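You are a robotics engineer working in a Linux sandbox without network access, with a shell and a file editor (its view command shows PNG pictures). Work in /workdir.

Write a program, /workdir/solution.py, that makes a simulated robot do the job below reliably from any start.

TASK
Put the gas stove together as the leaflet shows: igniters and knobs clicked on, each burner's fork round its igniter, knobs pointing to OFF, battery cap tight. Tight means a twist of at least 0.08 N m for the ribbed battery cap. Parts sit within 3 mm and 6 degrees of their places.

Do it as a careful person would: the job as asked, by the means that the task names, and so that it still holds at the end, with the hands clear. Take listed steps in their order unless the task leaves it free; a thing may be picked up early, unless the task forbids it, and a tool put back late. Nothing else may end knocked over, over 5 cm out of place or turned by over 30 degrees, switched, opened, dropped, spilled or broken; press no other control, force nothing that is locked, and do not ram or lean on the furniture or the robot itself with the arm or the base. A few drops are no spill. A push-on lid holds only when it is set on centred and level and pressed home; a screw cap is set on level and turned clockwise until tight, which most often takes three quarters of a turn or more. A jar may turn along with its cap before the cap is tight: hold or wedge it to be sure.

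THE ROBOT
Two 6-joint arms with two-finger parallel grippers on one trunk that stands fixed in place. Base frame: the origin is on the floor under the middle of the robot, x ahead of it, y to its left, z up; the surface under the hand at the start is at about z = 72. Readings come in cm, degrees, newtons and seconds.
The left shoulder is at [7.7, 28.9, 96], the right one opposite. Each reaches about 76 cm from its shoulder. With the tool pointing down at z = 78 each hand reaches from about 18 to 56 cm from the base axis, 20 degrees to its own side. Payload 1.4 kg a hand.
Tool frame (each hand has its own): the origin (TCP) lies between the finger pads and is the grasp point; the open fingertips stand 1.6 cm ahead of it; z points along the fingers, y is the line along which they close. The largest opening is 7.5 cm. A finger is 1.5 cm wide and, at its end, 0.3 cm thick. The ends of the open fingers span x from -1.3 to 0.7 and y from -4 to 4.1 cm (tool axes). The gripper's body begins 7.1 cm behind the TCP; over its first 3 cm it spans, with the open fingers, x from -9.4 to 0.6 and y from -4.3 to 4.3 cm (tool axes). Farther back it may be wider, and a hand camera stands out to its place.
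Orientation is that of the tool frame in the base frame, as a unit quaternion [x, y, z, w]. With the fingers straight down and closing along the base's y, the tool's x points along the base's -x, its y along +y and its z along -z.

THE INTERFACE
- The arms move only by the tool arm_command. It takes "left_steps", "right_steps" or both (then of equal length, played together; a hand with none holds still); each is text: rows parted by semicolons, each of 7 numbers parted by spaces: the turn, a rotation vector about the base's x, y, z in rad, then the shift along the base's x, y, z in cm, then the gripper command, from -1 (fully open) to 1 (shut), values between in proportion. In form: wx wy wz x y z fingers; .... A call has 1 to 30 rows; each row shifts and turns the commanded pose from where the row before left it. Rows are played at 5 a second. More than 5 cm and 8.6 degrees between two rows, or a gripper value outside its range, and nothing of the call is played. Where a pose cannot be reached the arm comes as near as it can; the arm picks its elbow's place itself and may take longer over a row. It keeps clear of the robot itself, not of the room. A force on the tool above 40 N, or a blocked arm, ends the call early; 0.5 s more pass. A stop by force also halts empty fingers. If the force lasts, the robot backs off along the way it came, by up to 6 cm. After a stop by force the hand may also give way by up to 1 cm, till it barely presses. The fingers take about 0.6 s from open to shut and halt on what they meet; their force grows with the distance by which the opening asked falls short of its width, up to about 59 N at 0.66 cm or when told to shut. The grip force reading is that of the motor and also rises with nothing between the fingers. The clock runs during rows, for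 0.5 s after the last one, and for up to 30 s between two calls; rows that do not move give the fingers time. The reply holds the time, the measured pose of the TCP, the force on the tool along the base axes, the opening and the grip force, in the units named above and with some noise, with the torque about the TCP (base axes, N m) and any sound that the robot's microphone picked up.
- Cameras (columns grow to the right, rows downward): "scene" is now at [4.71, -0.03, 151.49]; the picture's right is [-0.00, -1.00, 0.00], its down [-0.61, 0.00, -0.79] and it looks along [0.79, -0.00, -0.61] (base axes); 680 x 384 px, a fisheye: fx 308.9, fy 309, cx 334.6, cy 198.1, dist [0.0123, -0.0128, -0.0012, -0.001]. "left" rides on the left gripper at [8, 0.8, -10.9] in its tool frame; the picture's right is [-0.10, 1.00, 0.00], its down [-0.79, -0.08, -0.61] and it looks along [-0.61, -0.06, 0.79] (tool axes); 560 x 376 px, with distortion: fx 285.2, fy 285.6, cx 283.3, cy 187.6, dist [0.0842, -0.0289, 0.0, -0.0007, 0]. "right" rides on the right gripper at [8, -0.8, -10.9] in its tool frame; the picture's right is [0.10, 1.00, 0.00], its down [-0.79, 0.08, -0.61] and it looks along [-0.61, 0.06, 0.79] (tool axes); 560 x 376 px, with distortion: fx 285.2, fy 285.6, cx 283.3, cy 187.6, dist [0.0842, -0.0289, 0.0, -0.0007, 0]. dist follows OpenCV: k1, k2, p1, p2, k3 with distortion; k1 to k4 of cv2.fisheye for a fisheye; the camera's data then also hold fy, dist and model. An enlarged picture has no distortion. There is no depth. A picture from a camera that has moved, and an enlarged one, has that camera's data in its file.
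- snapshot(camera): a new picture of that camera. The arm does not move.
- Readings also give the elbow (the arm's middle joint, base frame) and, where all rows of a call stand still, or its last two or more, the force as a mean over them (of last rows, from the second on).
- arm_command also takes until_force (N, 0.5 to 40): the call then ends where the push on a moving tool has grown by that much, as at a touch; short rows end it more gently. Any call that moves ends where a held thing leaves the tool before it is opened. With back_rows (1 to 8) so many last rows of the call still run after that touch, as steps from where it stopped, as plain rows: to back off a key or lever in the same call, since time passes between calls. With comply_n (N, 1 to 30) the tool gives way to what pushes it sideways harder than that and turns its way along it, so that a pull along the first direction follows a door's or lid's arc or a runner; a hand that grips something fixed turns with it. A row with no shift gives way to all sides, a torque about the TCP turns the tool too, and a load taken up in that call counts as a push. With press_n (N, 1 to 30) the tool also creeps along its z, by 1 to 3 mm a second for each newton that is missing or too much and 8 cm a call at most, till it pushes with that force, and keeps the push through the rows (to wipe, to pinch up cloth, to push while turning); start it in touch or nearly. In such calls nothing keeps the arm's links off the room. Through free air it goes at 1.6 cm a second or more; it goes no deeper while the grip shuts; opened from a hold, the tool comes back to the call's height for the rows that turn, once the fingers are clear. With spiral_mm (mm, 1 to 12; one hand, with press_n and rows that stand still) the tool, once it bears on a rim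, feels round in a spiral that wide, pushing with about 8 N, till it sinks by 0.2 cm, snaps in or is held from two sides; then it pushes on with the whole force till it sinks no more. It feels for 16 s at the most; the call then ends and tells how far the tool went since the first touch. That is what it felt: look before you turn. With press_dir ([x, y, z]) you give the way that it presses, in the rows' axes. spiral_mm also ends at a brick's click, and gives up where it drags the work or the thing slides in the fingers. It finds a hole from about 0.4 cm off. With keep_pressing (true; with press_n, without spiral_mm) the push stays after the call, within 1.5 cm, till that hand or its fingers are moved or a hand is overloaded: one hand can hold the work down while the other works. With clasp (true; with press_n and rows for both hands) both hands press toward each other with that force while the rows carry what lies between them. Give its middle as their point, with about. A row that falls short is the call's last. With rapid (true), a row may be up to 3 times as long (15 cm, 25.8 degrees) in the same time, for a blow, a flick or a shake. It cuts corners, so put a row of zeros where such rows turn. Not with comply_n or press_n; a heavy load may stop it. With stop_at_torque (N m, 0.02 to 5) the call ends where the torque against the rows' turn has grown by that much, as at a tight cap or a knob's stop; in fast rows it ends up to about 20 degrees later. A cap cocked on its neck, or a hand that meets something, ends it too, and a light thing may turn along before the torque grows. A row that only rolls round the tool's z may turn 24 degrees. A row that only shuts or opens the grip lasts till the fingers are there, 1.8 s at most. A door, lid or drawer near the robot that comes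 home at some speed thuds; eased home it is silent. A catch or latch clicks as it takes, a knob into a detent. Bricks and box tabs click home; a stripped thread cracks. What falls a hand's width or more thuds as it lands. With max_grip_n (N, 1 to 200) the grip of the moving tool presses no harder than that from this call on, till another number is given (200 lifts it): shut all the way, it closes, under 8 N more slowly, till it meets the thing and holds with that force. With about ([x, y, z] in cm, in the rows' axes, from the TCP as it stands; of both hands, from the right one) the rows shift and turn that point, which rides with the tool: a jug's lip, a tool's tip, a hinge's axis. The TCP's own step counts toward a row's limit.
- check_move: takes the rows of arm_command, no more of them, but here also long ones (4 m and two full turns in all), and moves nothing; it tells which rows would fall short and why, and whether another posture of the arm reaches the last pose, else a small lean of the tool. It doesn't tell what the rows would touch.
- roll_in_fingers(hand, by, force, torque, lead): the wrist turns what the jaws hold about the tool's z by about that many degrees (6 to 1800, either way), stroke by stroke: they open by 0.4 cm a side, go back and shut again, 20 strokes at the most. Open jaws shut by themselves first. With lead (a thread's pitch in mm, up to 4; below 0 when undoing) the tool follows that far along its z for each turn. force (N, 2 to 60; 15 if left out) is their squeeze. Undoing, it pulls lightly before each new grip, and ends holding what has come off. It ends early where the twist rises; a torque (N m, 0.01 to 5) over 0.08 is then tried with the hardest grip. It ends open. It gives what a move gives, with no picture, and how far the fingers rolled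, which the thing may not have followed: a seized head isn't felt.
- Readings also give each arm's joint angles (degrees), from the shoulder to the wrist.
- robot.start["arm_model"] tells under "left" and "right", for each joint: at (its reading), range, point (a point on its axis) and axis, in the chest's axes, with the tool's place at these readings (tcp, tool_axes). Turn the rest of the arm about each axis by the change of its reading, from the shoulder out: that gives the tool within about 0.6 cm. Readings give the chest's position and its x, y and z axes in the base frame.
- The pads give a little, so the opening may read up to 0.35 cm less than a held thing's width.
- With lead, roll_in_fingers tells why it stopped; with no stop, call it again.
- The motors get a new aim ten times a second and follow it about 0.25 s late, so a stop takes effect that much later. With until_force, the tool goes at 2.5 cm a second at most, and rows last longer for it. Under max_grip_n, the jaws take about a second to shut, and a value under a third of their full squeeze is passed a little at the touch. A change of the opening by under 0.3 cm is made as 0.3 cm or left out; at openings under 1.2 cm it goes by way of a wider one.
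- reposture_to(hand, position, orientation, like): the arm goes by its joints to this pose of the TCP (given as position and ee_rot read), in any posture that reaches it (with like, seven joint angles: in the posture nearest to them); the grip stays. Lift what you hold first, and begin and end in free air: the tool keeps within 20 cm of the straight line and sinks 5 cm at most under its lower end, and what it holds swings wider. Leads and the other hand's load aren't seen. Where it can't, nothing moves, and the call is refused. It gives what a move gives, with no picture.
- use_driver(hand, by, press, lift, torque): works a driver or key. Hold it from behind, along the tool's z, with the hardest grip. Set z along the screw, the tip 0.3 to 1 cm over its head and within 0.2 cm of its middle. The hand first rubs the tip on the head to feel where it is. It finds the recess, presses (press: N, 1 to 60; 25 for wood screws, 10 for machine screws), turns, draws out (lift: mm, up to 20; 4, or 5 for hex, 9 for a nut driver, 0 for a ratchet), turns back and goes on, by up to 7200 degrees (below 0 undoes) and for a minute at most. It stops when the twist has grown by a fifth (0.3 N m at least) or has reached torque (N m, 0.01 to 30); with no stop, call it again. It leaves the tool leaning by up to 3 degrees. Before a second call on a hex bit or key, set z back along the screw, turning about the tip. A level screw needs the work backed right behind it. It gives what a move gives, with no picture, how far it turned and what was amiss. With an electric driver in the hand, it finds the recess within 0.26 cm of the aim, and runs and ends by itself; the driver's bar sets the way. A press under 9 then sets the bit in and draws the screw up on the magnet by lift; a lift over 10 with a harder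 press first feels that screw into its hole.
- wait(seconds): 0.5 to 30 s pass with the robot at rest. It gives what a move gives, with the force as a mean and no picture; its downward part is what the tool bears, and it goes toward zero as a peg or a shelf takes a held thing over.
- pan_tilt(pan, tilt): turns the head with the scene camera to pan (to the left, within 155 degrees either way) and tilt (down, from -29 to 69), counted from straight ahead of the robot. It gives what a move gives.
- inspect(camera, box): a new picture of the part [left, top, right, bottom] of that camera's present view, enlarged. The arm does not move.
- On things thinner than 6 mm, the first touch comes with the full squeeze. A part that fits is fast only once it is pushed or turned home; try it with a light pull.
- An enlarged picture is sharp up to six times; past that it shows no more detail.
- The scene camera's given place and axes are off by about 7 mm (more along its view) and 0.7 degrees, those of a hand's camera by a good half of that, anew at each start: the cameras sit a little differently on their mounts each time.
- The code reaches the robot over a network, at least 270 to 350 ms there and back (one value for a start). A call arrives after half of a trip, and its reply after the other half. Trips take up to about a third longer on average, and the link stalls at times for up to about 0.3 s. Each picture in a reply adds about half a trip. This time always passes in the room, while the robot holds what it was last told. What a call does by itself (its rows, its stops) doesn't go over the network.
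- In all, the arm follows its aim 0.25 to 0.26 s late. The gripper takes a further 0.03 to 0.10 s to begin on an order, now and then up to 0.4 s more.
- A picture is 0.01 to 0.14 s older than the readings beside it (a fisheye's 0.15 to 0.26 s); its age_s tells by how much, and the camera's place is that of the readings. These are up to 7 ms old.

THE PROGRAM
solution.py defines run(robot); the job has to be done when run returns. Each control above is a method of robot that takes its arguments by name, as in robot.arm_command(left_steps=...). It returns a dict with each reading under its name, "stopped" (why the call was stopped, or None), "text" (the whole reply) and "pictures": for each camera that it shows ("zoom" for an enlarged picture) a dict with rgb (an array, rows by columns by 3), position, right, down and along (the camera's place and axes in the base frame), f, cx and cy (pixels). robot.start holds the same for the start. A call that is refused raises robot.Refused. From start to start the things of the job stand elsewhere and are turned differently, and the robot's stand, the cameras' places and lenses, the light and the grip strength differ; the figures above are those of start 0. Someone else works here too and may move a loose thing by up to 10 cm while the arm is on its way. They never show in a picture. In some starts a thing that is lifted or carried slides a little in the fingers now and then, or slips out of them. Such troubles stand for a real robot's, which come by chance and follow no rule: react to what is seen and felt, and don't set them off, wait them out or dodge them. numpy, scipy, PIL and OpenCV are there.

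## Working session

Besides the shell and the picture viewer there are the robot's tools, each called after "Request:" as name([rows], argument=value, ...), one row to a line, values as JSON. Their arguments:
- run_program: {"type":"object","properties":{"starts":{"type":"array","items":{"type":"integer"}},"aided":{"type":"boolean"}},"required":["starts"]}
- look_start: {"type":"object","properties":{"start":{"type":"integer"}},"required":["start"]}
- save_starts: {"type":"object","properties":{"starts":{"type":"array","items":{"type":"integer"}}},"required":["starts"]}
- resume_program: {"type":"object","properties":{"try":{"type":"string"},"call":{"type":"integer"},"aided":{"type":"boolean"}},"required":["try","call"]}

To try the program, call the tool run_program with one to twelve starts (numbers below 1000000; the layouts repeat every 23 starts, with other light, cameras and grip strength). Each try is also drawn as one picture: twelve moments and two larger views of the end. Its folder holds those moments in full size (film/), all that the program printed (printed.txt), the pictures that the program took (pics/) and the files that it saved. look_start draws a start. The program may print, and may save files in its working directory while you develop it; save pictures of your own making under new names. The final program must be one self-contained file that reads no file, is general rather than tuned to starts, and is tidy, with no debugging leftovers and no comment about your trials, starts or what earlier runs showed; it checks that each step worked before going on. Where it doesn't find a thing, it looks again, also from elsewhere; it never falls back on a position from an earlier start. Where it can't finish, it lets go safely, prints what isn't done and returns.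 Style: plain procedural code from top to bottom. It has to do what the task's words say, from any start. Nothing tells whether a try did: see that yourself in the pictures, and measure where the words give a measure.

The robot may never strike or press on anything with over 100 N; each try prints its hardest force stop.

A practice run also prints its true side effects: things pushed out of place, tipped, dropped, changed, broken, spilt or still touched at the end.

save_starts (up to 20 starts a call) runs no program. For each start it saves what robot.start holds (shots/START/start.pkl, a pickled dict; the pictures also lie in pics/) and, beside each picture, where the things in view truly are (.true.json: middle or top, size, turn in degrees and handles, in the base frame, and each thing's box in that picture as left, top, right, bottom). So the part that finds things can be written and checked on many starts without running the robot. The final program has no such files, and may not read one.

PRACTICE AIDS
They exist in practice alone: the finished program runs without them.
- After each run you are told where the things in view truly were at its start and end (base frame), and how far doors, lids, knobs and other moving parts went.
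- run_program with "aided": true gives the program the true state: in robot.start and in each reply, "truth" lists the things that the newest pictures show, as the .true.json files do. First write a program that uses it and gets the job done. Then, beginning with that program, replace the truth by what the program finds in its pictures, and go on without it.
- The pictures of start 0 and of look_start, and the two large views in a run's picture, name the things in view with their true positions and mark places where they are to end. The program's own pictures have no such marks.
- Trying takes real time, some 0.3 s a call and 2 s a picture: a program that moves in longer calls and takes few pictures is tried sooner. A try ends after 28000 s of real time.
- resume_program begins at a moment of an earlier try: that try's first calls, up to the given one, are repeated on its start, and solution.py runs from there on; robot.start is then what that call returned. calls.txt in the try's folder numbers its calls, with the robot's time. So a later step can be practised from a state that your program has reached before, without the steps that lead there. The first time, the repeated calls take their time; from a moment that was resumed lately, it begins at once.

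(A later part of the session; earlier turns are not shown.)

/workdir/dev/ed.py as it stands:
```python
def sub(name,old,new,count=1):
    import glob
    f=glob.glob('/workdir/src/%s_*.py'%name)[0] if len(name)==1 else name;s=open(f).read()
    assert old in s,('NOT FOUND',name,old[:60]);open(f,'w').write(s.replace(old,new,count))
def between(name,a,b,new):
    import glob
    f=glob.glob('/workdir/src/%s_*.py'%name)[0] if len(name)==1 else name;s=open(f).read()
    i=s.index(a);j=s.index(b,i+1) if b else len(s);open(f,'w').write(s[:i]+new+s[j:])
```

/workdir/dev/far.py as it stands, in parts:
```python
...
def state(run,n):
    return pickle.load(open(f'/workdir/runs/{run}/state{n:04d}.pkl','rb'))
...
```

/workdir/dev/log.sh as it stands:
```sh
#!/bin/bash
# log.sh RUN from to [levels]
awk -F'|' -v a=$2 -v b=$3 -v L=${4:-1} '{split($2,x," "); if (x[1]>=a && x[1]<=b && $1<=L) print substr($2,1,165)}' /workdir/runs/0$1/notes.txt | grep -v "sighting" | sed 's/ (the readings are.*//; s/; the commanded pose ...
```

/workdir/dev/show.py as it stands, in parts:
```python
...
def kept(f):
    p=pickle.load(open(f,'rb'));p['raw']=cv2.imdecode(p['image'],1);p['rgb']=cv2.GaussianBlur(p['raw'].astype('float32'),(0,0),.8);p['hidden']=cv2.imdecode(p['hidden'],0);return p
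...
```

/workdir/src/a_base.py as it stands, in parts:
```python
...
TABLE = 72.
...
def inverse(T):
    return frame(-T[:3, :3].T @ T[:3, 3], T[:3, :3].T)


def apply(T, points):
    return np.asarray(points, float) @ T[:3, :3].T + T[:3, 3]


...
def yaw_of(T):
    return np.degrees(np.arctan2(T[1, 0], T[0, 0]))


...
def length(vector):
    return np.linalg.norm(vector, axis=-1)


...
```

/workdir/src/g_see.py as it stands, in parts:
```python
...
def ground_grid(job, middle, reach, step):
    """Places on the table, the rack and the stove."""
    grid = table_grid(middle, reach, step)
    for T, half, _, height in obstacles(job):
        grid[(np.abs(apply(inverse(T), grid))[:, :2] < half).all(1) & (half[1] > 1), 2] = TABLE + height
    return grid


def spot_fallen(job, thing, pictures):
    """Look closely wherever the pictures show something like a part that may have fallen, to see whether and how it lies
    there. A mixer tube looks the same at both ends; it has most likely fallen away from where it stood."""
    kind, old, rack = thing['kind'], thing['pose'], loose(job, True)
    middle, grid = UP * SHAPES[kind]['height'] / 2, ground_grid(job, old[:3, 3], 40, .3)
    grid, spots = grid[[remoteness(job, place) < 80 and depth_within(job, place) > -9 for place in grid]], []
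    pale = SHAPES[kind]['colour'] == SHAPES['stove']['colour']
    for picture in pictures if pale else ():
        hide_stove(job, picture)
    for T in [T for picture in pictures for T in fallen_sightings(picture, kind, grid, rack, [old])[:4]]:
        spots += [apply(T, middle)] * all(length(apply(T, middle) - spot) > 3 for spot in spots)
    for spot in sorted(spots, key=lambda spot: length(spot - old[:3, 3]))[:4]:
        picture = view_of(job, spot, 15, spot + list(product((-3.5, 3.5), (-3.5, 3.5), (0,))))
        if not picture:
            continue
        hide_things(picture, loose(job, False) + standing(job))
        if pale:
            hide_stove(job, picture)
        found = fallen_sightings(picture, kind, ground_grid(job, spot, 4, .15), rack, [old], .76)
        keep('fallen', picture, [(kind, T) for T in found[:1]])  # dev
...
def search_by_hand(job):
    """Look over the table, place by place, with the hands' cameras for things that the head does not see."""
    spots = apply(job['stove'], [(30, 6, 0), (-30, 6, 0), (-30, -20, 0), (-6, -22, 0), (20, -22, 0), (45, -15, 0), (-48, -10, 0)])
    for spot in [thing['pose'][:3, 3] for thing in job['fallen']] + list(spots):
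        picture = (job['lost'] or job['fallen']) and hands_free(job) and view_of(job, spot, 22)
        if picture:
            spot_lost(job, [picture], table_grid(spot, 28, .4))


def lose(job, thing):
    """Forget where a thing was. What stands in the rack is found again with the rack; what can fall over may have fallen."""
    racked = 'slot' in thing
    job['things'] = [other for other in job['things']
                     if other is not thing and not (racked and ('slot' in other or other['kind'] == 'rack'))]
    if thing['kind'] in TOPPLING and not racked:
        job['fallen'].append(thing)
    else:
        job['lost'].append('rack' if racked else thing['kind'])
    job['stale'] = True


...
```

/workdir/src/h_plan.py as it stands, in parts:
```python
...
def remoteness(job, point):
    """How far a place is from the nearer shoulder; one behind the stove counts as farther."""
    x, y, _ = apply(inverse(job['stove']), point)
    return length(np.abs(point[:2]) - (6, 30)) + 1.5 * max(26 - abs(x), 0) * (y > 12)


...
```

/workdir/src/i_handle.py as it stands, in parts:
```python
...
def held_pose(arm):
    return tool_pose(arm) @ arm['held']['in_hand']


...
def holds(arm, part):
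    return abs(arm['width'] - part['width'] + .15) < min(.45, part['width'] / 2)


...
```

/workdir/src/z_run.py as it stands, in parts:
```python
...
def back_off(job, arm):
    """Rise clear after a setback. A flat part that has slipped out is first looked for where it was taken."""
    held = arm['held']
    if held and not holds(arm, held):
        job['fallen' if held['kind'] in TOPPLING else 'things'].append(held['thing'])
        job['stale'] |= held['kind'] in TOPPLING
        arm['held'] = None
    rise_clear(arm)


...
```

```bash
cd /workdir/dev; python - <<'E'
from ed import *
sub('z',"""    if held and not holds(arm, held):
        job['fallen' if""","""    if held and not holds(arm, held):
        held['thing']['last'] = np.r_[held_pose(arm)[:2, 3], TABLE]
        job['fallen' if""")
sub('g',"ground_grid(job, old[:3, 3], 40, .3)","ground_grid(job, thing['last'], 40, .3)")
sub('g',"sorted(spots, key=lambda spot: length(spot - old[:3, 3]))[:4]","sorted(spots, key=lambda spot: length(spot - old[:3, 3]) + length(spot - thing['last']))[:4]")
sub('g',"[thing['pose'][:3, 3] for thing in job['fallen']] + list(spots)","[thing['last'] for thing in job['fallen']] + list(spots)")
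sub('g',"        job['fallen'].append(thing)\n","        job['fallen'].append(dict(thing, last=thing['pose'][:3, 3]))\n")
E
cd ..; grep -n "'fallen'" src/*.py; python dev/build.py --level 0
```

```text
src/e_find.py:197:        note('fallen', kind, share, merit, apply(T, UP * shape['height'] / 2), lean_of(T), T[:2, 2], T[2, 3] - start[2, 3], level=2)  # dev
src/g_see.py:178:        keep('fallen', picture, [(kind, T) for T in found[:1]])  # dev
src/g_see.py:195:        job['fallen'] = [thing for thing in job['fallen'] if not spot_fallen(job, thing, pictures)]
src/g_see.py:205:    note('lost', job['lost'], len(job['fallen']))  # dev
src/g_see.py:215:    for spot in [thing['last'] for thing in job['fallen']] + list(spots):
src/g_see.py:216:        picture = (job['lost'] or job['fallen']) and hands_free(job) and view_of(job, spot, 22)
src/g_see.py:227:        job['fallen'].append(dict(thing, last=thing['pose'][:3, 3]))
src/z_run.py:24:        job['fallen' if held['kind'] in TOPPLING else 'things'].append(held['thing'])
built 2138 lines
```

Request:
run_program(starts=[63,20,21,22])

```text
start 63: the program ran to its end; ended at 1589 s after 766 calls; force stops 0; side effects: none; picture: runs/040_start63/film.png
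truly, at the start (base frame, cm): cream gas stove middle [58.2, 7.0, 75.9], turned -86.0 degrees; brass mixer tube middle [38.5, 13.0, 74.6], turned -90.0 degrees; drip ring middle [43.4, 50.7, 72.9], turned -106.0 degrees; large burner head middle [59.3, 34.6, 73.4], turned -86.0 degrees; large flame ring middle [45.7, 34.9, 72.6], turned -91.0 degrees; large burner cap middle [37.4, 32.4, 72.7], turned -110.0 degrees; black pan support middle [62.5, 48.9, 74.4], turned -83.0 degrees; chrome knob bezel middle [36.9, 22.2, 72.4], turned -67.0 degrees; brass mixer tube middle [38.6, -7.0, 74.6], turned -90.0 degrees; drip ring middle [41.4, -36.3, 72.9], turned -95.0 degrees; small burner head middle [60.7, -19.9, 73.4], turned -91.0 degrees; small flame ring middle [50.3, -20.5, 72.6], turned -78.0 degrees; small burner cap middle [42.1, -23.5, 72.7], turned -104.0 degrees; black pan support middle [61.4, -41.4, 74.4], turned -98.0 degrees; chrome knob bezel middle [36.6, -15.5, 72.4], turned -83.0 degrees; green igniter battery middle [38.5, 3.0, 75.1], turned -90.0 degrees
truly, at the end (base frame, cm): cream gas stove middle [58.2, 7.0, 75.9], turned -86.0 degrees; drip ring middle [60.9, 18.5, 78.0], turned -121.0 degrees; large burner head middle [60.2, 18.3, 78.6], turned -87.0 degrees; large flame ring middle [60.8, 18.3, 80.2], turned -111.0 degrees; large burner cap middle [60.7, 18.3, 81.0], turned -128.0 degrees; black pan support middle [60.9, 18.4, 80.6], turned -176.0 degrees; chrome knob bezel middle [49.1, 17.6, 78.6], turned -90.0 degrees; drip ring middle [62.3, -1.7, 78.0], turned -135.0 degrees; small burner head middle [61.4, -1.6, 78.6], turned -86.0 degrees; small flame ring middle [62.1, -1.5, 80.2], turned -63.0 degrees; small burner cap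 middle [62.0, -1.5, 81.0], turned -77.0 degrees; black pan support middle [62.2, -1.7, 80.6], turned 4.0 degrees; chrome knob bezel middle [50.5, -2.4, 78.6], turned -76.0 degrees; white igniter middle [57.2, 18.1, 78.2], turned -39.0 degrees; black stove knob middle [49.2, 17.6, 80.4], turned -86.0 degrees; white igniter middle [59.1, -1.8, 78.2], turned -75.0 degrees
38 ==  0 igniter -1 t 169
65 ==  1 igniter 1 t 235
93 ==  2 mixer tube -1 t 312
123 ==  3 mixer tube 1 t 390
149 ==  4 drip ring -1 t 463
177 ==  5 drip ring 1 t 547
210 ==  6 large burner head -1 t 634
246 ==  7 small burner head 1 t 735
269 ==  8 large flame ring -1 t 807
292 ==  9 small flame ring 1 t 882
316 ==  10 large burner cap -1 t 950
340 ==  11 small burner cap 1 t 1029
365 ==  12 bezel -1 t 1092
386 ==  13 bezel 1 t 1162
409 ==  14 battery 0 t 1229
480 ==  fetched t 1595
517 ==  15 knob -1 t 1743
532 ==  fetched t 1785
556 ==  16 knob 1 t 1867
590 ==  17 battery cap 0 t 1976
604 ==  fetched t 2011
617 ==  fetched t 2050
714 ==  18 pan support -1 t 2524
737 ==  19 pan support 1 t 2588
765 ==  end t 2665

start 20: the program ran to its end; ended at 1999 s after 953 calls; force stops 2, the hardest at 40 N; side effects: none; picture: runs/040_start20/film.png
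truly, at the start (base frame, cm): cream gas stove middle [62.3, 5.9, 75.9], turned -97.0 degrees; brass mixer tube middle [35.5, 17.8, 74.6], turned -93.0 degrees; drip ring middle [47.5, 55.2, 72.9], turned -91.0 degrees; large burner head middle [59.3, 34.0, 73.4], turned -90.0 degrees; large flame ring middle [48.2, 37.6, 72.6], turned -83.0 degrees; large burner cap middle [39.5, 33.8, 72.7], turned -86.0 degrees; black pan support middle [65.7, 46.9, 74.4], turned -89.0 degrees; chrome knob bezel middle [41.9, 26.0, 72.4], turned -119.0 degrees; brass mixer tube middle [34.5, -2.2, 74.6], turned -93.0 degrees; drip ring middle [43.1, -39.6, 72.9], turned -88.0 degrees; small burner head middle [59.4, -25.7, 73.4], turned -97.0 degrees; small flame ring middle [47.2, -25.6, 72.6], turned -121.0 degrees; small burner cap middle [38.1, -26.2, 72.7], turned -90.0 degrees; black pan support middle [60.8, -42.6, 74.4], turned -92.0 degrees; chrome knob bezel middle [39.9, -15.6, 72.4], turned -81.0 degrees; green igniter battery middle [35.0, 7.8, 75.1], turned -93.0 degrees
truly, at the end (base frame, cm): cream gas stove middle [62.3, 5.9, 75.9], turned -97.0 degrees; drip ring middle [67.3, 16.4, 78.0], turned -139.0 degrees; large burner head middle [66.4, 16.6, 78.6], turned -98.0 degrees; large flame ring middle [67.1, 16.5, 80.2], turned -105.0 degrees; large burner cap middle [67.2, 16.5, 81.0], turned -105.0 degrees; black pan support middle [67.2, 16.5, 80.6], turned 173.0 degrees; chrome knob bezel middle [55.6, 18.1, 78.6], turned -93.0 degrees; drip ring middle [64.7, -3.4, 78.0], turned -118.0 degrees; small burner head middle [63.8, -3.2, 78.6], turned -97.0 degrees; small flame ring middle [64.4, -3.2, 80.2], turned -102.0 degrees; small burner cap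 middle [64.3, -3.2, 81.0], turned -61.0 degrees; black pan support middle [64.6, -3.3, 80.6], turned -7.0 degrees; chrome knob bezel middle [52.9, -1.8, 78.6], turned -65.0 degrees; green igniter battery middle [34.7, 7.3, 75.1], turned -95.0 degrees; white igniter middle [63.5, 17.0, 78.2], turned -47.0 degrees; black stove knob middle [55.6, 18.1, 80.4], turned -97.0 degrees
38 ==  0 igniter -1 t 171
63 ==  1 igniter 1 t 242
99 ==  2 mixer tube -1 t 339
137 ==  3 mixer tube 1 t 449
162 ==  4 drip ring -1 t 524
206 ==  5 drip ring 1 t 653
226 ==  6 large burner head -1 t 718
257 ==  7 small burner head 1 t 807
281 ==  8 large flame ring -1 t 895
304 ==  9 small flame ring 1 t 970
330 ==  10 large burner cap -1 t 1051
356 ==  11 small burner cap 1 t 1127
379 ==  12 bezel -1 t 1191
408 ==  13 bezel 1 t 1271
Setback: the bezel does not sit right
440 SETBACK the bezel does not sit right
Setback: the bezel has slid in the fingers
451 SETBACK the bezel has slid in the fingers
481 ==  14 battery 0 t 1462
Setback: the knob is not where it was
538 SETBACK the knob is not where it was
Setback: the knob is not where it was
552 SETBACK the knob is not where it was
Setback: the knob is not where it was
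566 SETBACK the knob is not where it was
Setback: the knob is not where it was
580 SETBACK the knob is not where it was
583 == FAILED battery 0
589 ==  15 knob -1 t 2179
608 ==  fetched t 2241
Setback: the knob does not click
634 SETBACK the knob does not click
Setback: the knob does not click
649 SETBACK the knob does not click
Setback: the knob does not click
665 SETBACK the knob does not click
Setback: the knob does not click
683 SETBACK the knob does not click
709 ==  16 knob 1 t 2598
Setback: stopped in row 5 (right hand): the force on the tool passed its limit at 40 N (the readings are from after the stop); the commanded pose is now the measured one
712 SETBACK stopped in row 5 (right hand): the force on the tool passed its limit at 40 N (the readings are from after the stop); the commanded pose is now the measured one
743 ==  fetched t 2784
770 ==  17 battery cap 0 t 2871
784 ==  fetched t 2921
896 ==  18 pan support -1 t 3487
926 ==  19 pan support 1 t 3547
952 ==  end t 3617
Not done: the pan support on the right

start 21: the program ran to its end; ended at 1802 s after 875 calls; force stops 1, the hardest at 40 N; side effects: none; picture: runs/040_start21/film.png
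truly, at the start (base frame, cm): cream gas stove middle [60.0, 4.6, 75.9], turned -89.0 degrees; brass mixer tube middle [36.6, 15.2, 74.6], turned -86.0 degrees; drip ring middle [45.0, 52.7, 72.9], turned -68.0 degrees; large burner head middle [59.9, 34.0, 73.4], turned -107.0 degrees; large flame ring middle [50.2, 37.0, 72.6], turned -80.0 degrees; large burner cap middle [40.3, 33.1, 72.7], turned -103.0 degrees; black pan support middle [66.6, 52.8, 74.4], turned -99.0 degrees; chrome knob bezel middle [40.9, 23.9, 72.4], turned -103.0 degrees; brass mixer tube middle [38.2, -4.7, 74.6], turned -86.0 degrees; drip ring middle [42.6, -36.2, 72.9], turned -88.0 degrees; small burner head middle [58.0, -22.8, 73.4], turned -117.0 degrees; small flame ring middle [48.1, -22.2, 72.6], turned -71.0 degrees; small burner cap middle [35.6, -22.5, 72.7], turned -105.0 degrees; black pan support middle [61.4, -42.8, 74.4], turned -82.0 degrees; chrome knob bezel middle [42.8, -12.3, 72.4], turned -94.0 degrees; green igniter battery middle [37.4, 5.3, 75.1], turned -86.0 degrees
truly, at the end (base frame, cm): cream gas stove middle [60.0, 4.6, 75.9], turned -89.0 degrees; drip ring middle [63.4, 15.7, 78.0], turned -98.0 degrees; large burner head middle [62.6, 15.9, 78.6], turned -89.0 degrees; large flame ring middle [63.3, 16.0, 80.2], turned -102.0 degrees; large burner cap middle [63.4, 16.0, 81.0], turned -122.0 degrees; black pan support middle [63.4, 15.8, 80.6], turned -179.0 degrees; chrome knob bezel middle [51.5, 15.7, 78.6], turned -112.0 degrees; drip ring middle [63.5, -4.1, 78.0], turned -58.0 degrees; small burner head middle [62.7, -4.2, 78.6], turned -88.0 degrees; small flame ring middle [63.3, -4.2, 80.2], turned -58.0 degrees; small burner cap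 middle [63.3, -4.2, 81.0], turned -76.0 degrees; black pan support middle [63.5, -4.2, 80.6], turned 1.0 degrees; chrome knob bezel middle [51.7, -4.3, 78.6], turned -80.0 degrees; white igniter middle [59.6, 15.8, 78.2], turned -47.0 degrees; black stove knob middle [51.6, 15.7, 80.4], turned -89.0 degrees; white igniter middle [60.4, -4.2, 78.2], turned -130.0 degrees
38 ==  0 igniter -1 t 173
65 ==  1 igniter 1 t 245
109 ==  2 mixer tube -1 t 366
135 ==  3 mixer tube 1 t 437
161 ==  4 drip ring -1 t 514
190 ==  5 drip ring 1 t 600
Setback: the drip ring is not in the fingers
215 SETBACK the drip ring is not in the fingers
249 ==  6 large burner head -1 t 734
276 ==  7 small burner head 1 t 808
309 ==  8 large flame ring -1 t 914
Setback: stopped in row 4 (left hand): the force on the tool passed its limit at 40 N (the readings are from after the stop); the commanded pose is now the measured one
316 SETBACK stopped in row 4 (left hand): the force on the tool passed its limit at 40 N (the readings are from after the stop); the commanded pose is now the measured one
350 ==  9 small flame ring 1 t 1031
373 ==  10 large burner cap -1 t 1094
400 ==  11 small burner cap 1 t 1173
425 ==  12 bezel -1 t 1241
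447 ==  13 bezel 1 t 1309
473 ==  14 battery 0 t 1390
522 ==  fetched t 1619
563 ==  15 knob -1 t 1810
580 ==  fetched t 1873
630 ==  16 knob 1 t 2040
Setback: the fingers do not get round the knob
637 SETBACK the fingers do not get round the knob
655 ==  fetched t 2147
689 ==  17 battery cap 0 t 2260
826 ==  18 pan support -1 t 2946
854 ==  19 pan support 1 t 3031
874 ==  end t 3095

start 22: the program ran to its end; ended at 1455 s after 731 calls; force stops 1, the hardest at 40 N; side effects: none; picture: runs/040_start22/film.png
truly, at the start (base frame, cm): cream gas stove middle [59.6, 5.3, 75.9], turned -85.0 degrees; brass mixer tube middle [40.6, 14.1, 74.6], turned -107.0 degrees; drip ring middle [41.4, 52.4, 72.9], turned -83.0 degrees; large burner head middle [60.2, 38.8, 73.4], turned -92.0 degrees; large flame ring middle [51.0, 33.9, 72.6], turned -93.0 degrees; large burner cap middle [38.8, 34.8, 72.7], turned -60.0 degrees; black pan support middle [62.0, 52.6, 74.4], turned -92.0 degrees; chrome knob bezel middle [37.1, 25.4, 72.4], turned -102.0 degrees; brass mixer tube middle [34.7, -5.0, 74.6], turned -107.0 degrees; drip ring middle [40.5, -38.5, 72.9], turned -83.0 degrees; small burner head middle [54.5, -25.9, 73.4], turned -65.0 degrees; small flame ring middle [45.9, -24.2, 72.6], turned -92.0 degrees; small burner cap middle [36.1, -26.0, 72.7], turned -69.0 degrees; black pan support middle [61.5, -41.7, 74.4], turned -90.0 degrees; chrome knob bezel middle [38.7, -15.5, 72.4], turned -82.0 degrees; green igniter battery middle [37.7, 4.5, 75.1], turned -107.0 degrees
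truly, at the end (base frame, cm): cream gas stove middle [59.6, 5.3, 75.9], turned -85.0 degrees; drip ring middle [62.3, 16.6, 78.0], turned -93.0 degrees; large burner head middle [61.6, 16.6, 78.6], turned -85.0 degrees; large flame ring middle [62.3, 16.7, 80.2], turned -113.0 degrees; large burner cap middle [62.2, 16.7, 81.0], turned -87.0 degrees; black pan support middle [62.1, 16.8, 80.6], turned -175.0 degrees; chrome knob bezel middle [50.4, 15.8, 78.6], turned -112.0 degrees; drip ring middle [63.9, -3.1, 78.0], turned -111.0 degrees; small burner head middle [63.0, -3.2, 78.6], turned -84.0 degrees; small flame ring middle [63.7, -3.2, 80.2], turned -76.0 degrees; small burner cap middle [63.7, -3.1, 81.0], turned -38.0 degrees; black pan support middle [63.8, -3.2, 80.6], turned 5.0 degrees; chrome knob bezel middle [52.0, -4.2, 78.6], turned -76.0 degrees; white igniter middle [58.5, 16.4, 78.2], turned -44.0 degrees; black stove knob middle [50.4, 15.8, 80.4], turned -86.0 degrees; white igniter middle [60.7, -3.4, 78.2], turned -136.0 degrees
38 ==  0 igniter -1 t 171
62 ==  1 igniter 1 t 235
86 ==  2 mixer tube -1 t 299
110 ==  3 mixer tube 1 t 371
146 ==  4 drip ring -1 t 470
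185 ==  5 drip ring 1 t 566
216 ==  6 large burner head -1 t 648
242 ==  7 small burner head 1 t 722
267 ==  8 large flame ring -1 t 800
305 ==  9 small flame ring 1 t 939
Setback: stopped in row 4 (right hand): the force on the tool passed its limit at 40 N (the readings are from after the stop); the commanded pose is now the measured one
312 SETBACK stopped in row 4 (right hand): the force on the tool passed its limit at 40 N (the readings are from after the stop); the commanded pose is now the measured one
340 ==  10 large burner cap -1 t 1044
366 ==  11 small burner cap 1 t 1113
388 ==  12 bezel -1 t 1175
420 ==  13 bezel 1 t 1278
453 ==  14 battery 0 t 1375
478 ==  15 knob -1 t 1462
493 ==  fetched t 1513
532 ==  16 knob 1 t 1651
549 ==  fetched t 1719
573 ==  17 battery cap 0 t 1805
588 ==  fetched t 1848
684 ==  18 pan support -1 t 2371
706 ==  19 pan support 1 t 2427
730 ==  end t 2488
```

```bash
cd /workdir; dev/log.sh 40_start20 408 770 1 | cut -c1-150
```

```text
408 seated bezel 0.84 [-0.3,0.33,-0.,-0.07,-0.03,0.16]
408    truth 
408 ==  13 bezel 1 t 1271
408 plan bezel False 20.92 left 20.00
410 thing bezel 0.87 [-0.01,0.07,-0.,0.23,0.39,0.06] 0.06
412 thing bezel 0.88 [-0.05,0.06,0.,-0.1,0.,-0.03] 0.03
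415 down [0.06,1.24,-0.56,-0.32,0.26,-0.35] [-5.2,6.7,3.9]
417 gripped 4.29 [-0.23,-0.83,-0.39,-0.36,-0.1,0.12] gap -0.41
420 held 0.85 [-0.13,-1.02,0.04,-0.61,0.04,0.07]
421 stove 0.91 [0.03,-0.09,0.18,0.17,0.09,-0.]
425    aimed off [0.,-0.02,0.83] turn [-0.97,0.09,0.07] F [-0.,0.,-2.] w 4.29 
427 stove 0.86 [-0.01,0.13,0.28,0.09,0.12,-0.07]
427    entered off [-0.28,0.02,0.08] turn [-0.95,0.82,0.08] F [-6.,4.,2.] w 4.12 
431 stove 0.73 [-0.,-0.26,0.22,0.2,0.07,0.29]
432 seated bezel 0.43 [-0.35,0.05,0.01,0.,0.01,-0.08]
432    truth 
434 stove 0.78 [-0.04,-0.21,0.24,0.2,0.07,0.2]
435 seated bezel 0.43 [0.31,1.55,0.03,-0.07,0.,-0.15]
435    truth 
440 SETBACK the bezel does not sit right
445 held 0.30 [-0.34,-2.14,0.13,-0.27,-0.,0.1]
445 held 0.80 [-0.18,-12.06,0.04,-0.18,0.01,-0.19]
451 SETBACK the bezel has slid in the fingers
456 plan bezel False 20.85 left 20.00
458 thing bezel 0.88 [0.04,-0.06,-0.,0.51,-0.72,0.05] 0.08
458 plan bezel False 20.88 left 20.00
460 thing bezel 0.88 [-0.04,0.08,-0.,0.02,0.04,0.01] 0.09
462 thing bezel 0.88 [-0.05,-0.07,0.,0.03,-0.01,0.01] 0.10
464 down [0.29,0.16,0.17,-0.01,0.02,-0.5] [-5.7,7.6,4.4]
466 gripped 4.49 [-0.05,-0.38,0.18,0.02,-0.02,-0.01] gap -0.49
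469 held 0.86 [0.02,-0.15,-0.01,-0.41,0.04,0.02]
470 stove 0.89 [-0.01,-0.01,0.01,0.07,-0.08,0.02]
473    aimed off [0.03,-0.,0.73] turn [-0.31,-0.39,0.18] F [3.,-3.,-0.] w 4.49 
475 stove 0.87 [-0.06,0.16,0.18,0.,0.05,-0.1]
476    entered off [0.18,-0.01,0.18] turn [0.18,-0.52,0.16] F [2.,-1.,4.] w 4.49 
480 stove 0.69 [-0.06,-0.24,0.22,0.2,0.09,0.29]
481 seated bezel 0.85 [-0.2,0.08,0.,-0.01,-0.02,0.06]
481    truth 
481 ==  14 battery 0 t 1462
485 thing battery 0.83 [0.26,-0.04,0.,0.02,-1.68,-0.07] 0.55
487 thing battery 0.83 [0.11,-0.09,-0.,0.12,0.06,0.11] 0.66
489 thing battery 0.86 [0.11,0.03,0.,-0.12,-0.01,-0.14] 0.52
490 down [-0.09,-0.04,-0.03,-0.07,0.04,0.02] [-1.3,-0.7,2.1]
492 gripped 1.25 [-0.19,-0.09,0.06,0.,-0.07,-0.] gap -0.00
494 held 0.81 [0.62,4.76,-0.45,-0.1,0.03,0.06]
494 rake 12.70 [42.9,-32.,6.1,-60.5,3.7,5.1]
496 thing knob 0.65 [0.05,0.11,-4.34,-0.17,-0.01,-0.16] -0.16
497 held 0.79 [-0.45,0.18,0.42,-0.02,-0.01,-0.]
497 held 0.81 [-0.46,0.67,0.45,-0.05,-0.01,0.05]
497 held 0.79 [-0.49,0.69,0.45,-0.05,-0.01,0.06]
497 rake 11.37 [44.5,-31.,6.7,-60.2,3.9,5.]
499 thing knob 0.62 [-0.03,0.05,0.14,0.22,0.,0.18] 0.02
501 thing knob 0.65 [0.04,-0.06,-0.07,-0.09,-0.14,-0.25] -0.23
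503 hook [-0.12,1.09,-0.,-0.03,-0.14,0.78]
504 hook low [-0.19,2.07,0.03,-0.36,-0.17,-0.38] 0.31
506 dragged [-0.13,0.5,-0.43,-5.87,1.73,-1.35] -0.65 [6.3,0.8,-4.7]
509 thing knob 0.84 [-0.34,0.07,-18.7,4.17,-0.92,0.12] -0.10
510 held 0.84 [0.05,0.89,-0.35,-0.04,0.01,0.09]
510 rake -2.75 [49.8,-32.,12.,-60.3,2.5,5.2]
512 thing knob 0.78 [-0.31,0.13,-0.23,-0.1,0.16,-0.12] -0.22
514 thing knob 0.81 [-0.2,0.17,0.06,-0.04,0.17,0.02] -0.20
514 hook [0.35,-0.71,-0.16,0.02,-0.14,0.95]
515 hook low [0.37,0.04,-0.12,-0.2,-0.23,0.02] 0.57
517 dragged [-0.36,0.62,-0.11,-6.,1.08,-1.18] -0.62 [6.7,0.5,-4.9]
520 thing knob 0.88 [-0.29,-0.21,-11.17,4.35,-0.01,0.17] -0.05
521 held 0.82 [0.02,-0.18,0.04,-0.02,0.,0.02]
521 rake 6.36 [50.,-30.6,28.9,-61.9,1.5,6.1]
523 thing knob 0.64 [-0.06,-0.19,-0.69,-0.09,-0.09,-0.18] -0.23
525 thing knob 0.72 [-0.03,-0.17,-0.05,-0.02,0.17,0.04] -0.19
527 hook [0.16,0.77,0.2,0.08,-0.09,0.59]
528 hook low [0.02,1.35,0.16,-0.16,-0.2,-0.26] 0.27
530 dragged [0.16,-0.87,-0.24,-5.42,-1.22,-0.27] 0.26 [7.2,1.1,-4.5]
533 thing knob 0.72 [-0.09,-0.16,-10.18,1.19,1.15,0.1] -0.09
534 held 0.82 [0.02,-0.01,-0.02,0.,0.,-0.]
534 rake 43.69 [50.,32.,0.2,104.8,1.,6.8]
537 thing knob 0.41 [0.34,-0.2,6.59,-0.14,-0.12,-0.07] -0.16
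538 thing knob 0.36 [0.21,-0.06,7.13,-0.12,-0.16,-0.11] -0.20
538 SETBACK the knob is not where it was
547 scene 0.84 [0.23,-0.24,-0.01,0.02,-0.01,0.83]
547 lost [] 0
548 held 0.90 [0.04,0.74,-0.03,-0.02,0.,0.01]
548 rake 44.23 [50.,32.,1.8,103.7,1.1,6.9]
551 thing knob 0.23 [-0.07,0.04,-0.8,-0.28,-0.31,-0.01] -0.01
552 thing knob 0.20 [0.01,-0.08,171.85,0.22,0.16,-0.03] -0.03
552 SETBACK the knob is not where it was
561 scene 0.84 [0.22,-0.24,-0.02,0.01,-0.01,0.83]
561 lost [] 0
562 held 0.87 [0.05,0.42,-0.03,-0.01,0.,0.]
562 rake 44.99 [50.,32.,2.5,104.1,1.1,6.9]
565 thing knob 0.27 [-0.17,0.1,-0.52,-0.22,-0.43,-0.07] -0.07
566 thing knob 0.24 [-0.02,-0.,14.23,-0.24,-0.2,-0.] -0.00
566 SETBACK the knob is not where it was
575 scene 0.83 [0.23,-0.25,-0.01,0.01,-0.01,0.83]
575 lost [] 0
576 held 0.88 [-0.04,0.25,0.02,-0.,-0.,0.]
576 rake 53.14 [43.2,32.,0.2,108.,1.,8.3]
579 thing knob 0.40 [-0.26,0.13,-0.35,-0.23,-0.38,-0.1] -0.11
580 thing knob 0.50 [-0.17,0.11,-0.08,-0.2,-0.4,-0.12] -0.13
580 SETBACK the knob is not where it was
583 == FAILED battery 0
589 ==  15 knob -1 t 2179
594 scene 0.83 [0.23,-0.25,-0.01,0.02,-0.01,0.83]
594 lost [] 0
594 plan knob True 65.78 left 30.00
596 thing knob 0.72 [-0.09,-0.4,-3.6,0.28,0.24,-0.01] -0.01
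598 thing knob 0.67 [-0.14,0.18,-0.12,0.03,0.02,-0.05] -0.07
600 down [0.37,-0.01,0.07,-0.12,-0.09,-0.24] [-1.6,-0.6,4.2]
602 gripped 3.36 [0.25,0.01,-0.09,-0.06,0.21,0.04] gap -0.25
608 ==  fetched t 2241
608 plan knob False 11.91 left 10.00
610 thing knob 0.75 [-0.29,0.12,5.05,0.05,0.47,0.02] 6.23
610 plan knob False 11.37 left 10.00
612 thing knob 0.71 [-0.05,0.11,0.29,-0.03,0.05,0.03] 6.25
614 thing knob 0.61 [-0.19,0.02,0.04,-0.02,-0.25,0.01] 6.26
617 down [-0.64,1.1,-0.07,-0.31,0.13,-0.57] [-5.9,1.5,2.9]
619 gripped 1.01 [-0.65,-1.14,0.06,-0.34,-0.15,0.04] gap -0.56
622 held 0.88 [0.23,-0.34,-0.23,-0.36,0.03,-0.02]
623 stove 0.86 [0.02,0.03,0.29,0.25,0.05,0.08]
627    aimed off [0.09,-0.02,1.11] turn [-0.82,-0.5,-0.06] F [-6.,1.,-1.] w 1.01 
629 stove 0.91 [-0.02,0.15,0.26,0.17,0.1,-0.03]
629    entered off [-0.24,-0.1,0.39] turn [-0.79,0.61,-0.05] F [-8.,1.,3.] w 1.01 
630    pushed 16 off [-0.12,-0.08,0.58] turn [-0.67,0.44,-0.01] F [6.,-1.,2.] w 1.01 
631    pushed 20 off [-0.16,-0.19,0.56] turn [-0.76,0.3,-0.02] F [3.,-2.,2.] w 1.01 
632    pushed 24 off [-0.2,-0.16,0.52] turn [-0.76,0.3,-0.02] F [-5.,2.,1.] w 1.01 
633    pushed 28 off [-0.21,-0.05,0.5] turn [-0.78,0.3,-0.02] F [-6.,0.,0.] w 1.01 
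634    pushed 32 off [-0.33,-0.1,0.5] turn [-0.75,0.19,-0.02] F [-8.,2.,0.] w 1.01 
634 SETBACK the knob does not click
639 held 0.82 [0.24,-0.2,0.3,0.03,0.,-0.05]
640 stove 0.85 [0.15,-0.06,0.07,0.19,-0.15,0.18]
642    aimed off [0.4,-0.04,2.08] turn [-0.96,-1.59,-0.44] F [-7.,1.,-1.] w 1.01 
644 stove 0.93 [0.02,0.1,0.16,0.18,-0.02,0.]
644    entered off [-0.24,-0.08,0.43] turn [-0.91,0.93,-0.4] F [-5.,0.,3.] w 1.01 
645    pushed 16 off [-0.19,-0.11,0.56] turn [-0.83,0.73,-0.35] F [2.,-0.,2.] w 1.01 
646    pushed 20 off [-0.29,-0.1,0.55] turn [-0.81,0.62,-0.47] F [-8.,2.,-2.] w 1.01 
647    pushed 24 off [-0.3,-0.07,0.65] turn [-0.85,0.84,-0.35] F [-8.,2.,-1.] w 1.01 
648    pushed 28 off [-0.28,-0.16,0.55] turn [-0.82,0.73,-0.46] F [4.,-1.,3.] w 1.01 
649    pushed 32 off [-0.36,0.04,0.57] turn [-0.89,0.95,-0.23] F [-2.,1.,1.] w 1.01 
649 SETBACK the knob does not click
654 held 0.84 [0.03,-0.19,0.12,0.02,0.,-0.04]
655 stove 0.77 [0.15,-0.25,0.08,0.24,-0.16,0.3]
658    aimed off [0.33,0.05,1.9] turn [-0.59,-1.3,0.14] F [2.,-0.,-0.] w 1.01 
660 stove 0.91 [-0.02,0.12,0.17,0.18,-0.02,0.]
660    entered off [-0.13,-0.03,0.46] turn [-0.36,0.38,0.02] F [-1.,1.,4.] w 1.01 
661    pushed 16 off [-0.15,0.04,0.57] turn [-0.2,0.39,0.11] F [-8.,2.,-1.] w 1.01 
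662    pushed 20 off [-0.1,0.01,0.59] turn [-0.18,0.27,0.1] F [2.,-1.,3.] w 1.01 
663    pushed 24 off [-0.11,0.04,0.57] turn [-0.2,0.39,0.11] F [-1.,-0.,1.] w 1.01 
664    pushed 28 off [-0.18,0.07,0.61] turn [-0.28,0.14,0.1] F [-8.,2.,-1.] w 1.01 
665    pushed 32 off [-0.12,0.01,0.85] turn [-0.4,0.13,0.1] F [-4.,2.,0.] w 1.01 
665 SETBACK the knob does not click
670 held 0.91 [-0.01,-0.27,-0.16,0.02,0.,-0.04]
671 stove 0.75 [0.19,-0.21,0.02,0.27,-0.12,0.31]
675    aimed off [0.36,-0.03,2.34] turn [-0.46,-1.,0.27] F [1.,-0.,-1.] w 1.01 
677 stove 0.91 [0.04,0.15,0.08,0.2,-0.09,-0.02]
678    entered off [-0.27,-0.01,0.42] turn [-0.4,1.22,0.26] F [-8.,2.,4.] w 1.01 
679    pushed 16 off [-0.21,-0.07,0.64] turn [-0.27,1.24,0.15] F [1.,0.,3.] w 1.01 
680    pushed 20 off [-0.25,0.05,0.65] turn [-0.34,0.77,0.37] F [1.,-1.,2.] w 1.01 
681    pushed 24 off [-0.17,-0.03,0.6] turn [-0.36,1.,0.26] F [4.,-1.,4.] w 1.01 
682    pushed 28 off [-0.27,0.09,0.59] turn [-0.38,0.99,0.37] F [-7.,2.,-1.] w 1.01 
683    pushed 32 off [0.01,-0.05,0.94] turn [-0.31,0.66,0.26] F [-4.,1.,-0.] w 1.01 
683 SETBACK the knob does not click
688 held 0.91 [-0.02,-0.49,0.06,0.02,0.,-0.03]
689 stove 0.79 [0.16,-0.19,0.03,0.22,-0.14,0.29]
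699    aimed off [-0.05,0.01,0.37] turn [-0.16,-0.42,0.13] F [-6.,2.,-2.] w 1.01 
701 stove 0.92 [0.,0.12,0.06,0.16,-0.13,-0.02]
701    entered off [0.07,-0.01,0.43] turn [-0.02,-0.54,0.08] F [-5.,2.,3.] w 1.01 
702    pushed 16 off [0.28,0.06,0.38] turn [0.22,-0.91,0.09] F [4.,-1.,1.] w 1.01 
703    pushed 20 off [0.2,0.27,0.12] turn [0.19,-0.9,0.33] F [-7.,2.,-2.] w 1.01 
704 HEARD heard: snap
704    pushed 24 off [0.28,0.08,-0.07] turn [0.15,-1.26,0.2] F [5.,-2.,1.] w 1.01 
708 stove 0.78 [0.1,-0.22,0.17,0.27,-0.08,0.36]
709 seated knob 0.75 [-0.13,-0.9,1.89,-0.03,-0.01,-0.01]
709    truth 
709 ==  16 knob 1 t 2598
709 plan knob True 50.83 right 41.35
712 STOP stopped in row 5 (right hand): the force on the tool passed its limit at 40 N
712 SETBACK stopped in row 5 (right hand): the force on the tool passed its limit at 40 N
717 plan knob True 50.83 right 41.35
719 thing knob 0.49 [-0.4,-0.16,-0.55,-0.05,-0.46,-0.07] -0.08
721 thing knob 0.35 [-0.12,0.08,0.05,0.02,0.02,-0.12] -0.19
722 hook [0.07,0.6,0.04,-0.13,0.06,0.89]
723 hook low [0.06,1.54,0.05,-0.51,0.13,-0.37] 0.82
725 dragged [0.82,-2.25,0.65,-3.82,-3.27,-0.03] 1.16 [6.5,1.5,-1.9]
728 thing knob 0.85 [-0.18,-0.07,-10.79,2.45,0.26,0.03] -0.05
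728 plan knob True 63.07 right 35.00
730 thing knob 0.75 [-0.01,-0.22,-4.94,0.04,0.16,-0.09] -0.14
732 thing knob 0.76 [-0.1,0.3,-0.08,0.02,0.06,-0.1] -0.24
735 down [-0.11,-0.73,-0.08,-0.16,-0.1,-0.04] [-3.8,-0.9,5.2]
737 gripped 3.48 [0.19,0.61,0.04,-0.12,-0.11,0.09] gap -0.05
743 ==  fetched t 2784
743 plan knob False 35.51 right 20.00
745 thing knob 0.75 [0.11,0.03,2.82,0.01,0.13,-0.04] 6.16
747 thing knob 0.75 [-0.05,0.05,0.04,0.06,-0.21,-0.06] 6.09
750 down [-0.91,-0.11,-0.2,-0.12,0.04,-0.19] [-1.6,-2.4,3.3]
752 gripped 1.01 [-0.7,0.17,-0.04,-0.07,-0.06,0.03] gap -0.18
755 held 0.96 [0.49,0.29,0.47,-0.09,0.02,0.01]
756 stove 0.84 [-0.13,-0.31,0.04,0.08,0.22,0.03]
761    aimed off [0.01,-0.04,0.91] turn [-0.06,-0.01,-0.24] F [7.,4.,0.] w 1.01 
763 stove 0.87 [-0.06,-0.09,0.12,0.02,0.1,-0.09]
763    entered off [-0.01,-0.03,0.29] turn [-0.42,0.03,-0.32] F [-3.,-1.,1.] w 1.01 
764    pushed 16 off [0.12,-0.11,0.15] turn [-0.48,-0.53,-0.31] F [2.,1.,4.] w 1.01 
765 HEARD heard: snap
765    pushed 20 off [0.15,-0.13,0.11] turn [-0.45,-0.28,-0.33] F [7.,4.,2.] w 1.01 
769 stove 0.72 [-0.1,-0.41,0.05,0.08,0.07,0.23]
770 seated knob 0.84 [-0.36,0.08,-0.37,0.01,-0.01,0.]
770    truth 
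770 ==  17 battery cap 0 t 2871
770 plan battery cap True 53.09 right 48.00
```

```bash
cd /workdir/dev; python - <<E
from rk import *
for n in (481,589):
  job=state('040_start20',n)
  print([(t['kind'],t['pose'][:3,3].round(1),apply(inverse(job['stove']),t['pose'][:3,3]).round(1)[:2],round(remoteness(job,t['pose'][:3,3]))) for t in job['things']],job['stove'][:3,3],yaw_of(job['stove']))
d='/workdir/runs/040_start20/'
sel=[f for n in (496,501,509,520,533,537,538,551,580,719,721,728) for f in sorted(glob.glob(d+'k%04d_*'%n)) if kept(f)['tag']=='thing'][:12]
import inspect;print(inspect.signature(draw),inspect.signature(mont))
E
cat show.py
```

```text
[('pan support', array([ 61.4, -42.2,  72. ]), array([49.5,  4.9]), 57), ('pan support', array([65.9, 47.4, 72. ]), array([-39.9,  -1.9]), 62), ('rack', array([35.5, 10. , 72. ]), array([  1. , -27.3]), 36), ('battery', array([35.5, 10. , 72.6]), array([  1. , -27.3]), 36), ('battery cap', array([ 74.8, -30. ,  72. ]), array([35.7, 16.7]), 69), ('knob', array([67.9, 34.6, 72. ]), array([-27.5,   1.7]), 62), ('knob', array([ 78.7, -21.8,  72. ]), array([27.1, 19.5]), 73)] [62.73723778  7.53787756 72.        ] -97.21848867835345
[('pan support', array([ 61.4, -42.2,  72. ]), array([49.5,  4.9]), 57), ('pan support', array([65.9, 47.4, 72. ]), array([-39.9,  -1.9]), 62), ('rack', array([35.5, 10. , 72. ]), array([  1. , -27.3]), 36), ('battery cap', array([ 74.8, -30. ,  72. ]), array([35.7, 16.7]), 69), ('knob', array([67.9, 34.6, 72. ]), array([-27.5,   1.7]), 62), ('battery', array([35.1,  8.1, 72.5]), array([  2.9, -27.5]), 36)] [62.73723778  7.53787756 72.        ] -97.21848867835345
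(p, mode, size) (files, cols=2, size=None, out='/tmp/m.png')
"""show.py RUN[_startS] cols size  n[:mode] ...   mode: c crop round items, r raw, h hidden"""
from lib import *
g=load('a','b','c','d','e')
def rundir(run): return sorted(glob.glob('/workdir/runs/%03d_%s'%(int(run.split('_')[0]),run.split('_')[1] if '_' in run else '*')))[0]
def kept(f):
    p=pickle.load(open(f,'rb'));p['raw']=cv2.imdecode(p['image'],1);p['rgb']=cv2.GaussianBlur(p['raw'].astype('float32'),(0,0),.8);p['hidden']=cv2.imdecode(p['hidden'],0);return p
def draw(p,mode,size):
    items=[(g['SHAPES'][k],T) for k,T in p['items']];q=dict(p,rgb=p['raw'].astype('float32'))
    if 'h' in mode: q['rgb']=np.where(p['hidden'][...,None]>0,q['rgb']*.6+(90,0,0),q['rgb'])
    if 'c' in mode: return overlay(g,q,items[-1:],box=size)
    return overlay(g,q,[] if 'r' in mode else items,k=size/p['size'][0])
if __name__=='__main__':
    d=rundir(sys.argv[1]);ims=[]
    for a in sys.argv[4:]:
        n,mode=(a+':').split(':')[:2]
        for f in sorted(glob.glob(d+'/k%04d_*.pkl'%int(n))) if n.isdigit() else [f for f in sorted(glob.glob(d+'/k*.pkl')) if n in pickle.load(open(f,'rb'))['tag']]:
            p=kept(f);im=draw(p,mode,int(sys.argv[3]));cv2.putText(im,f.split('/')[-1][1:5]+' '+p['tag'],(4,16),0,.5,(0,255,255),1);ims.append(im)
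    mont(ims[:24],int(sys.argv[2]))
```

```bash
cd /workdir/dev; python show.py 40_start20 4 330 496 509 520 533 537 551 580 719 721 728 539:r 581:r
```

```text
(no output)
```

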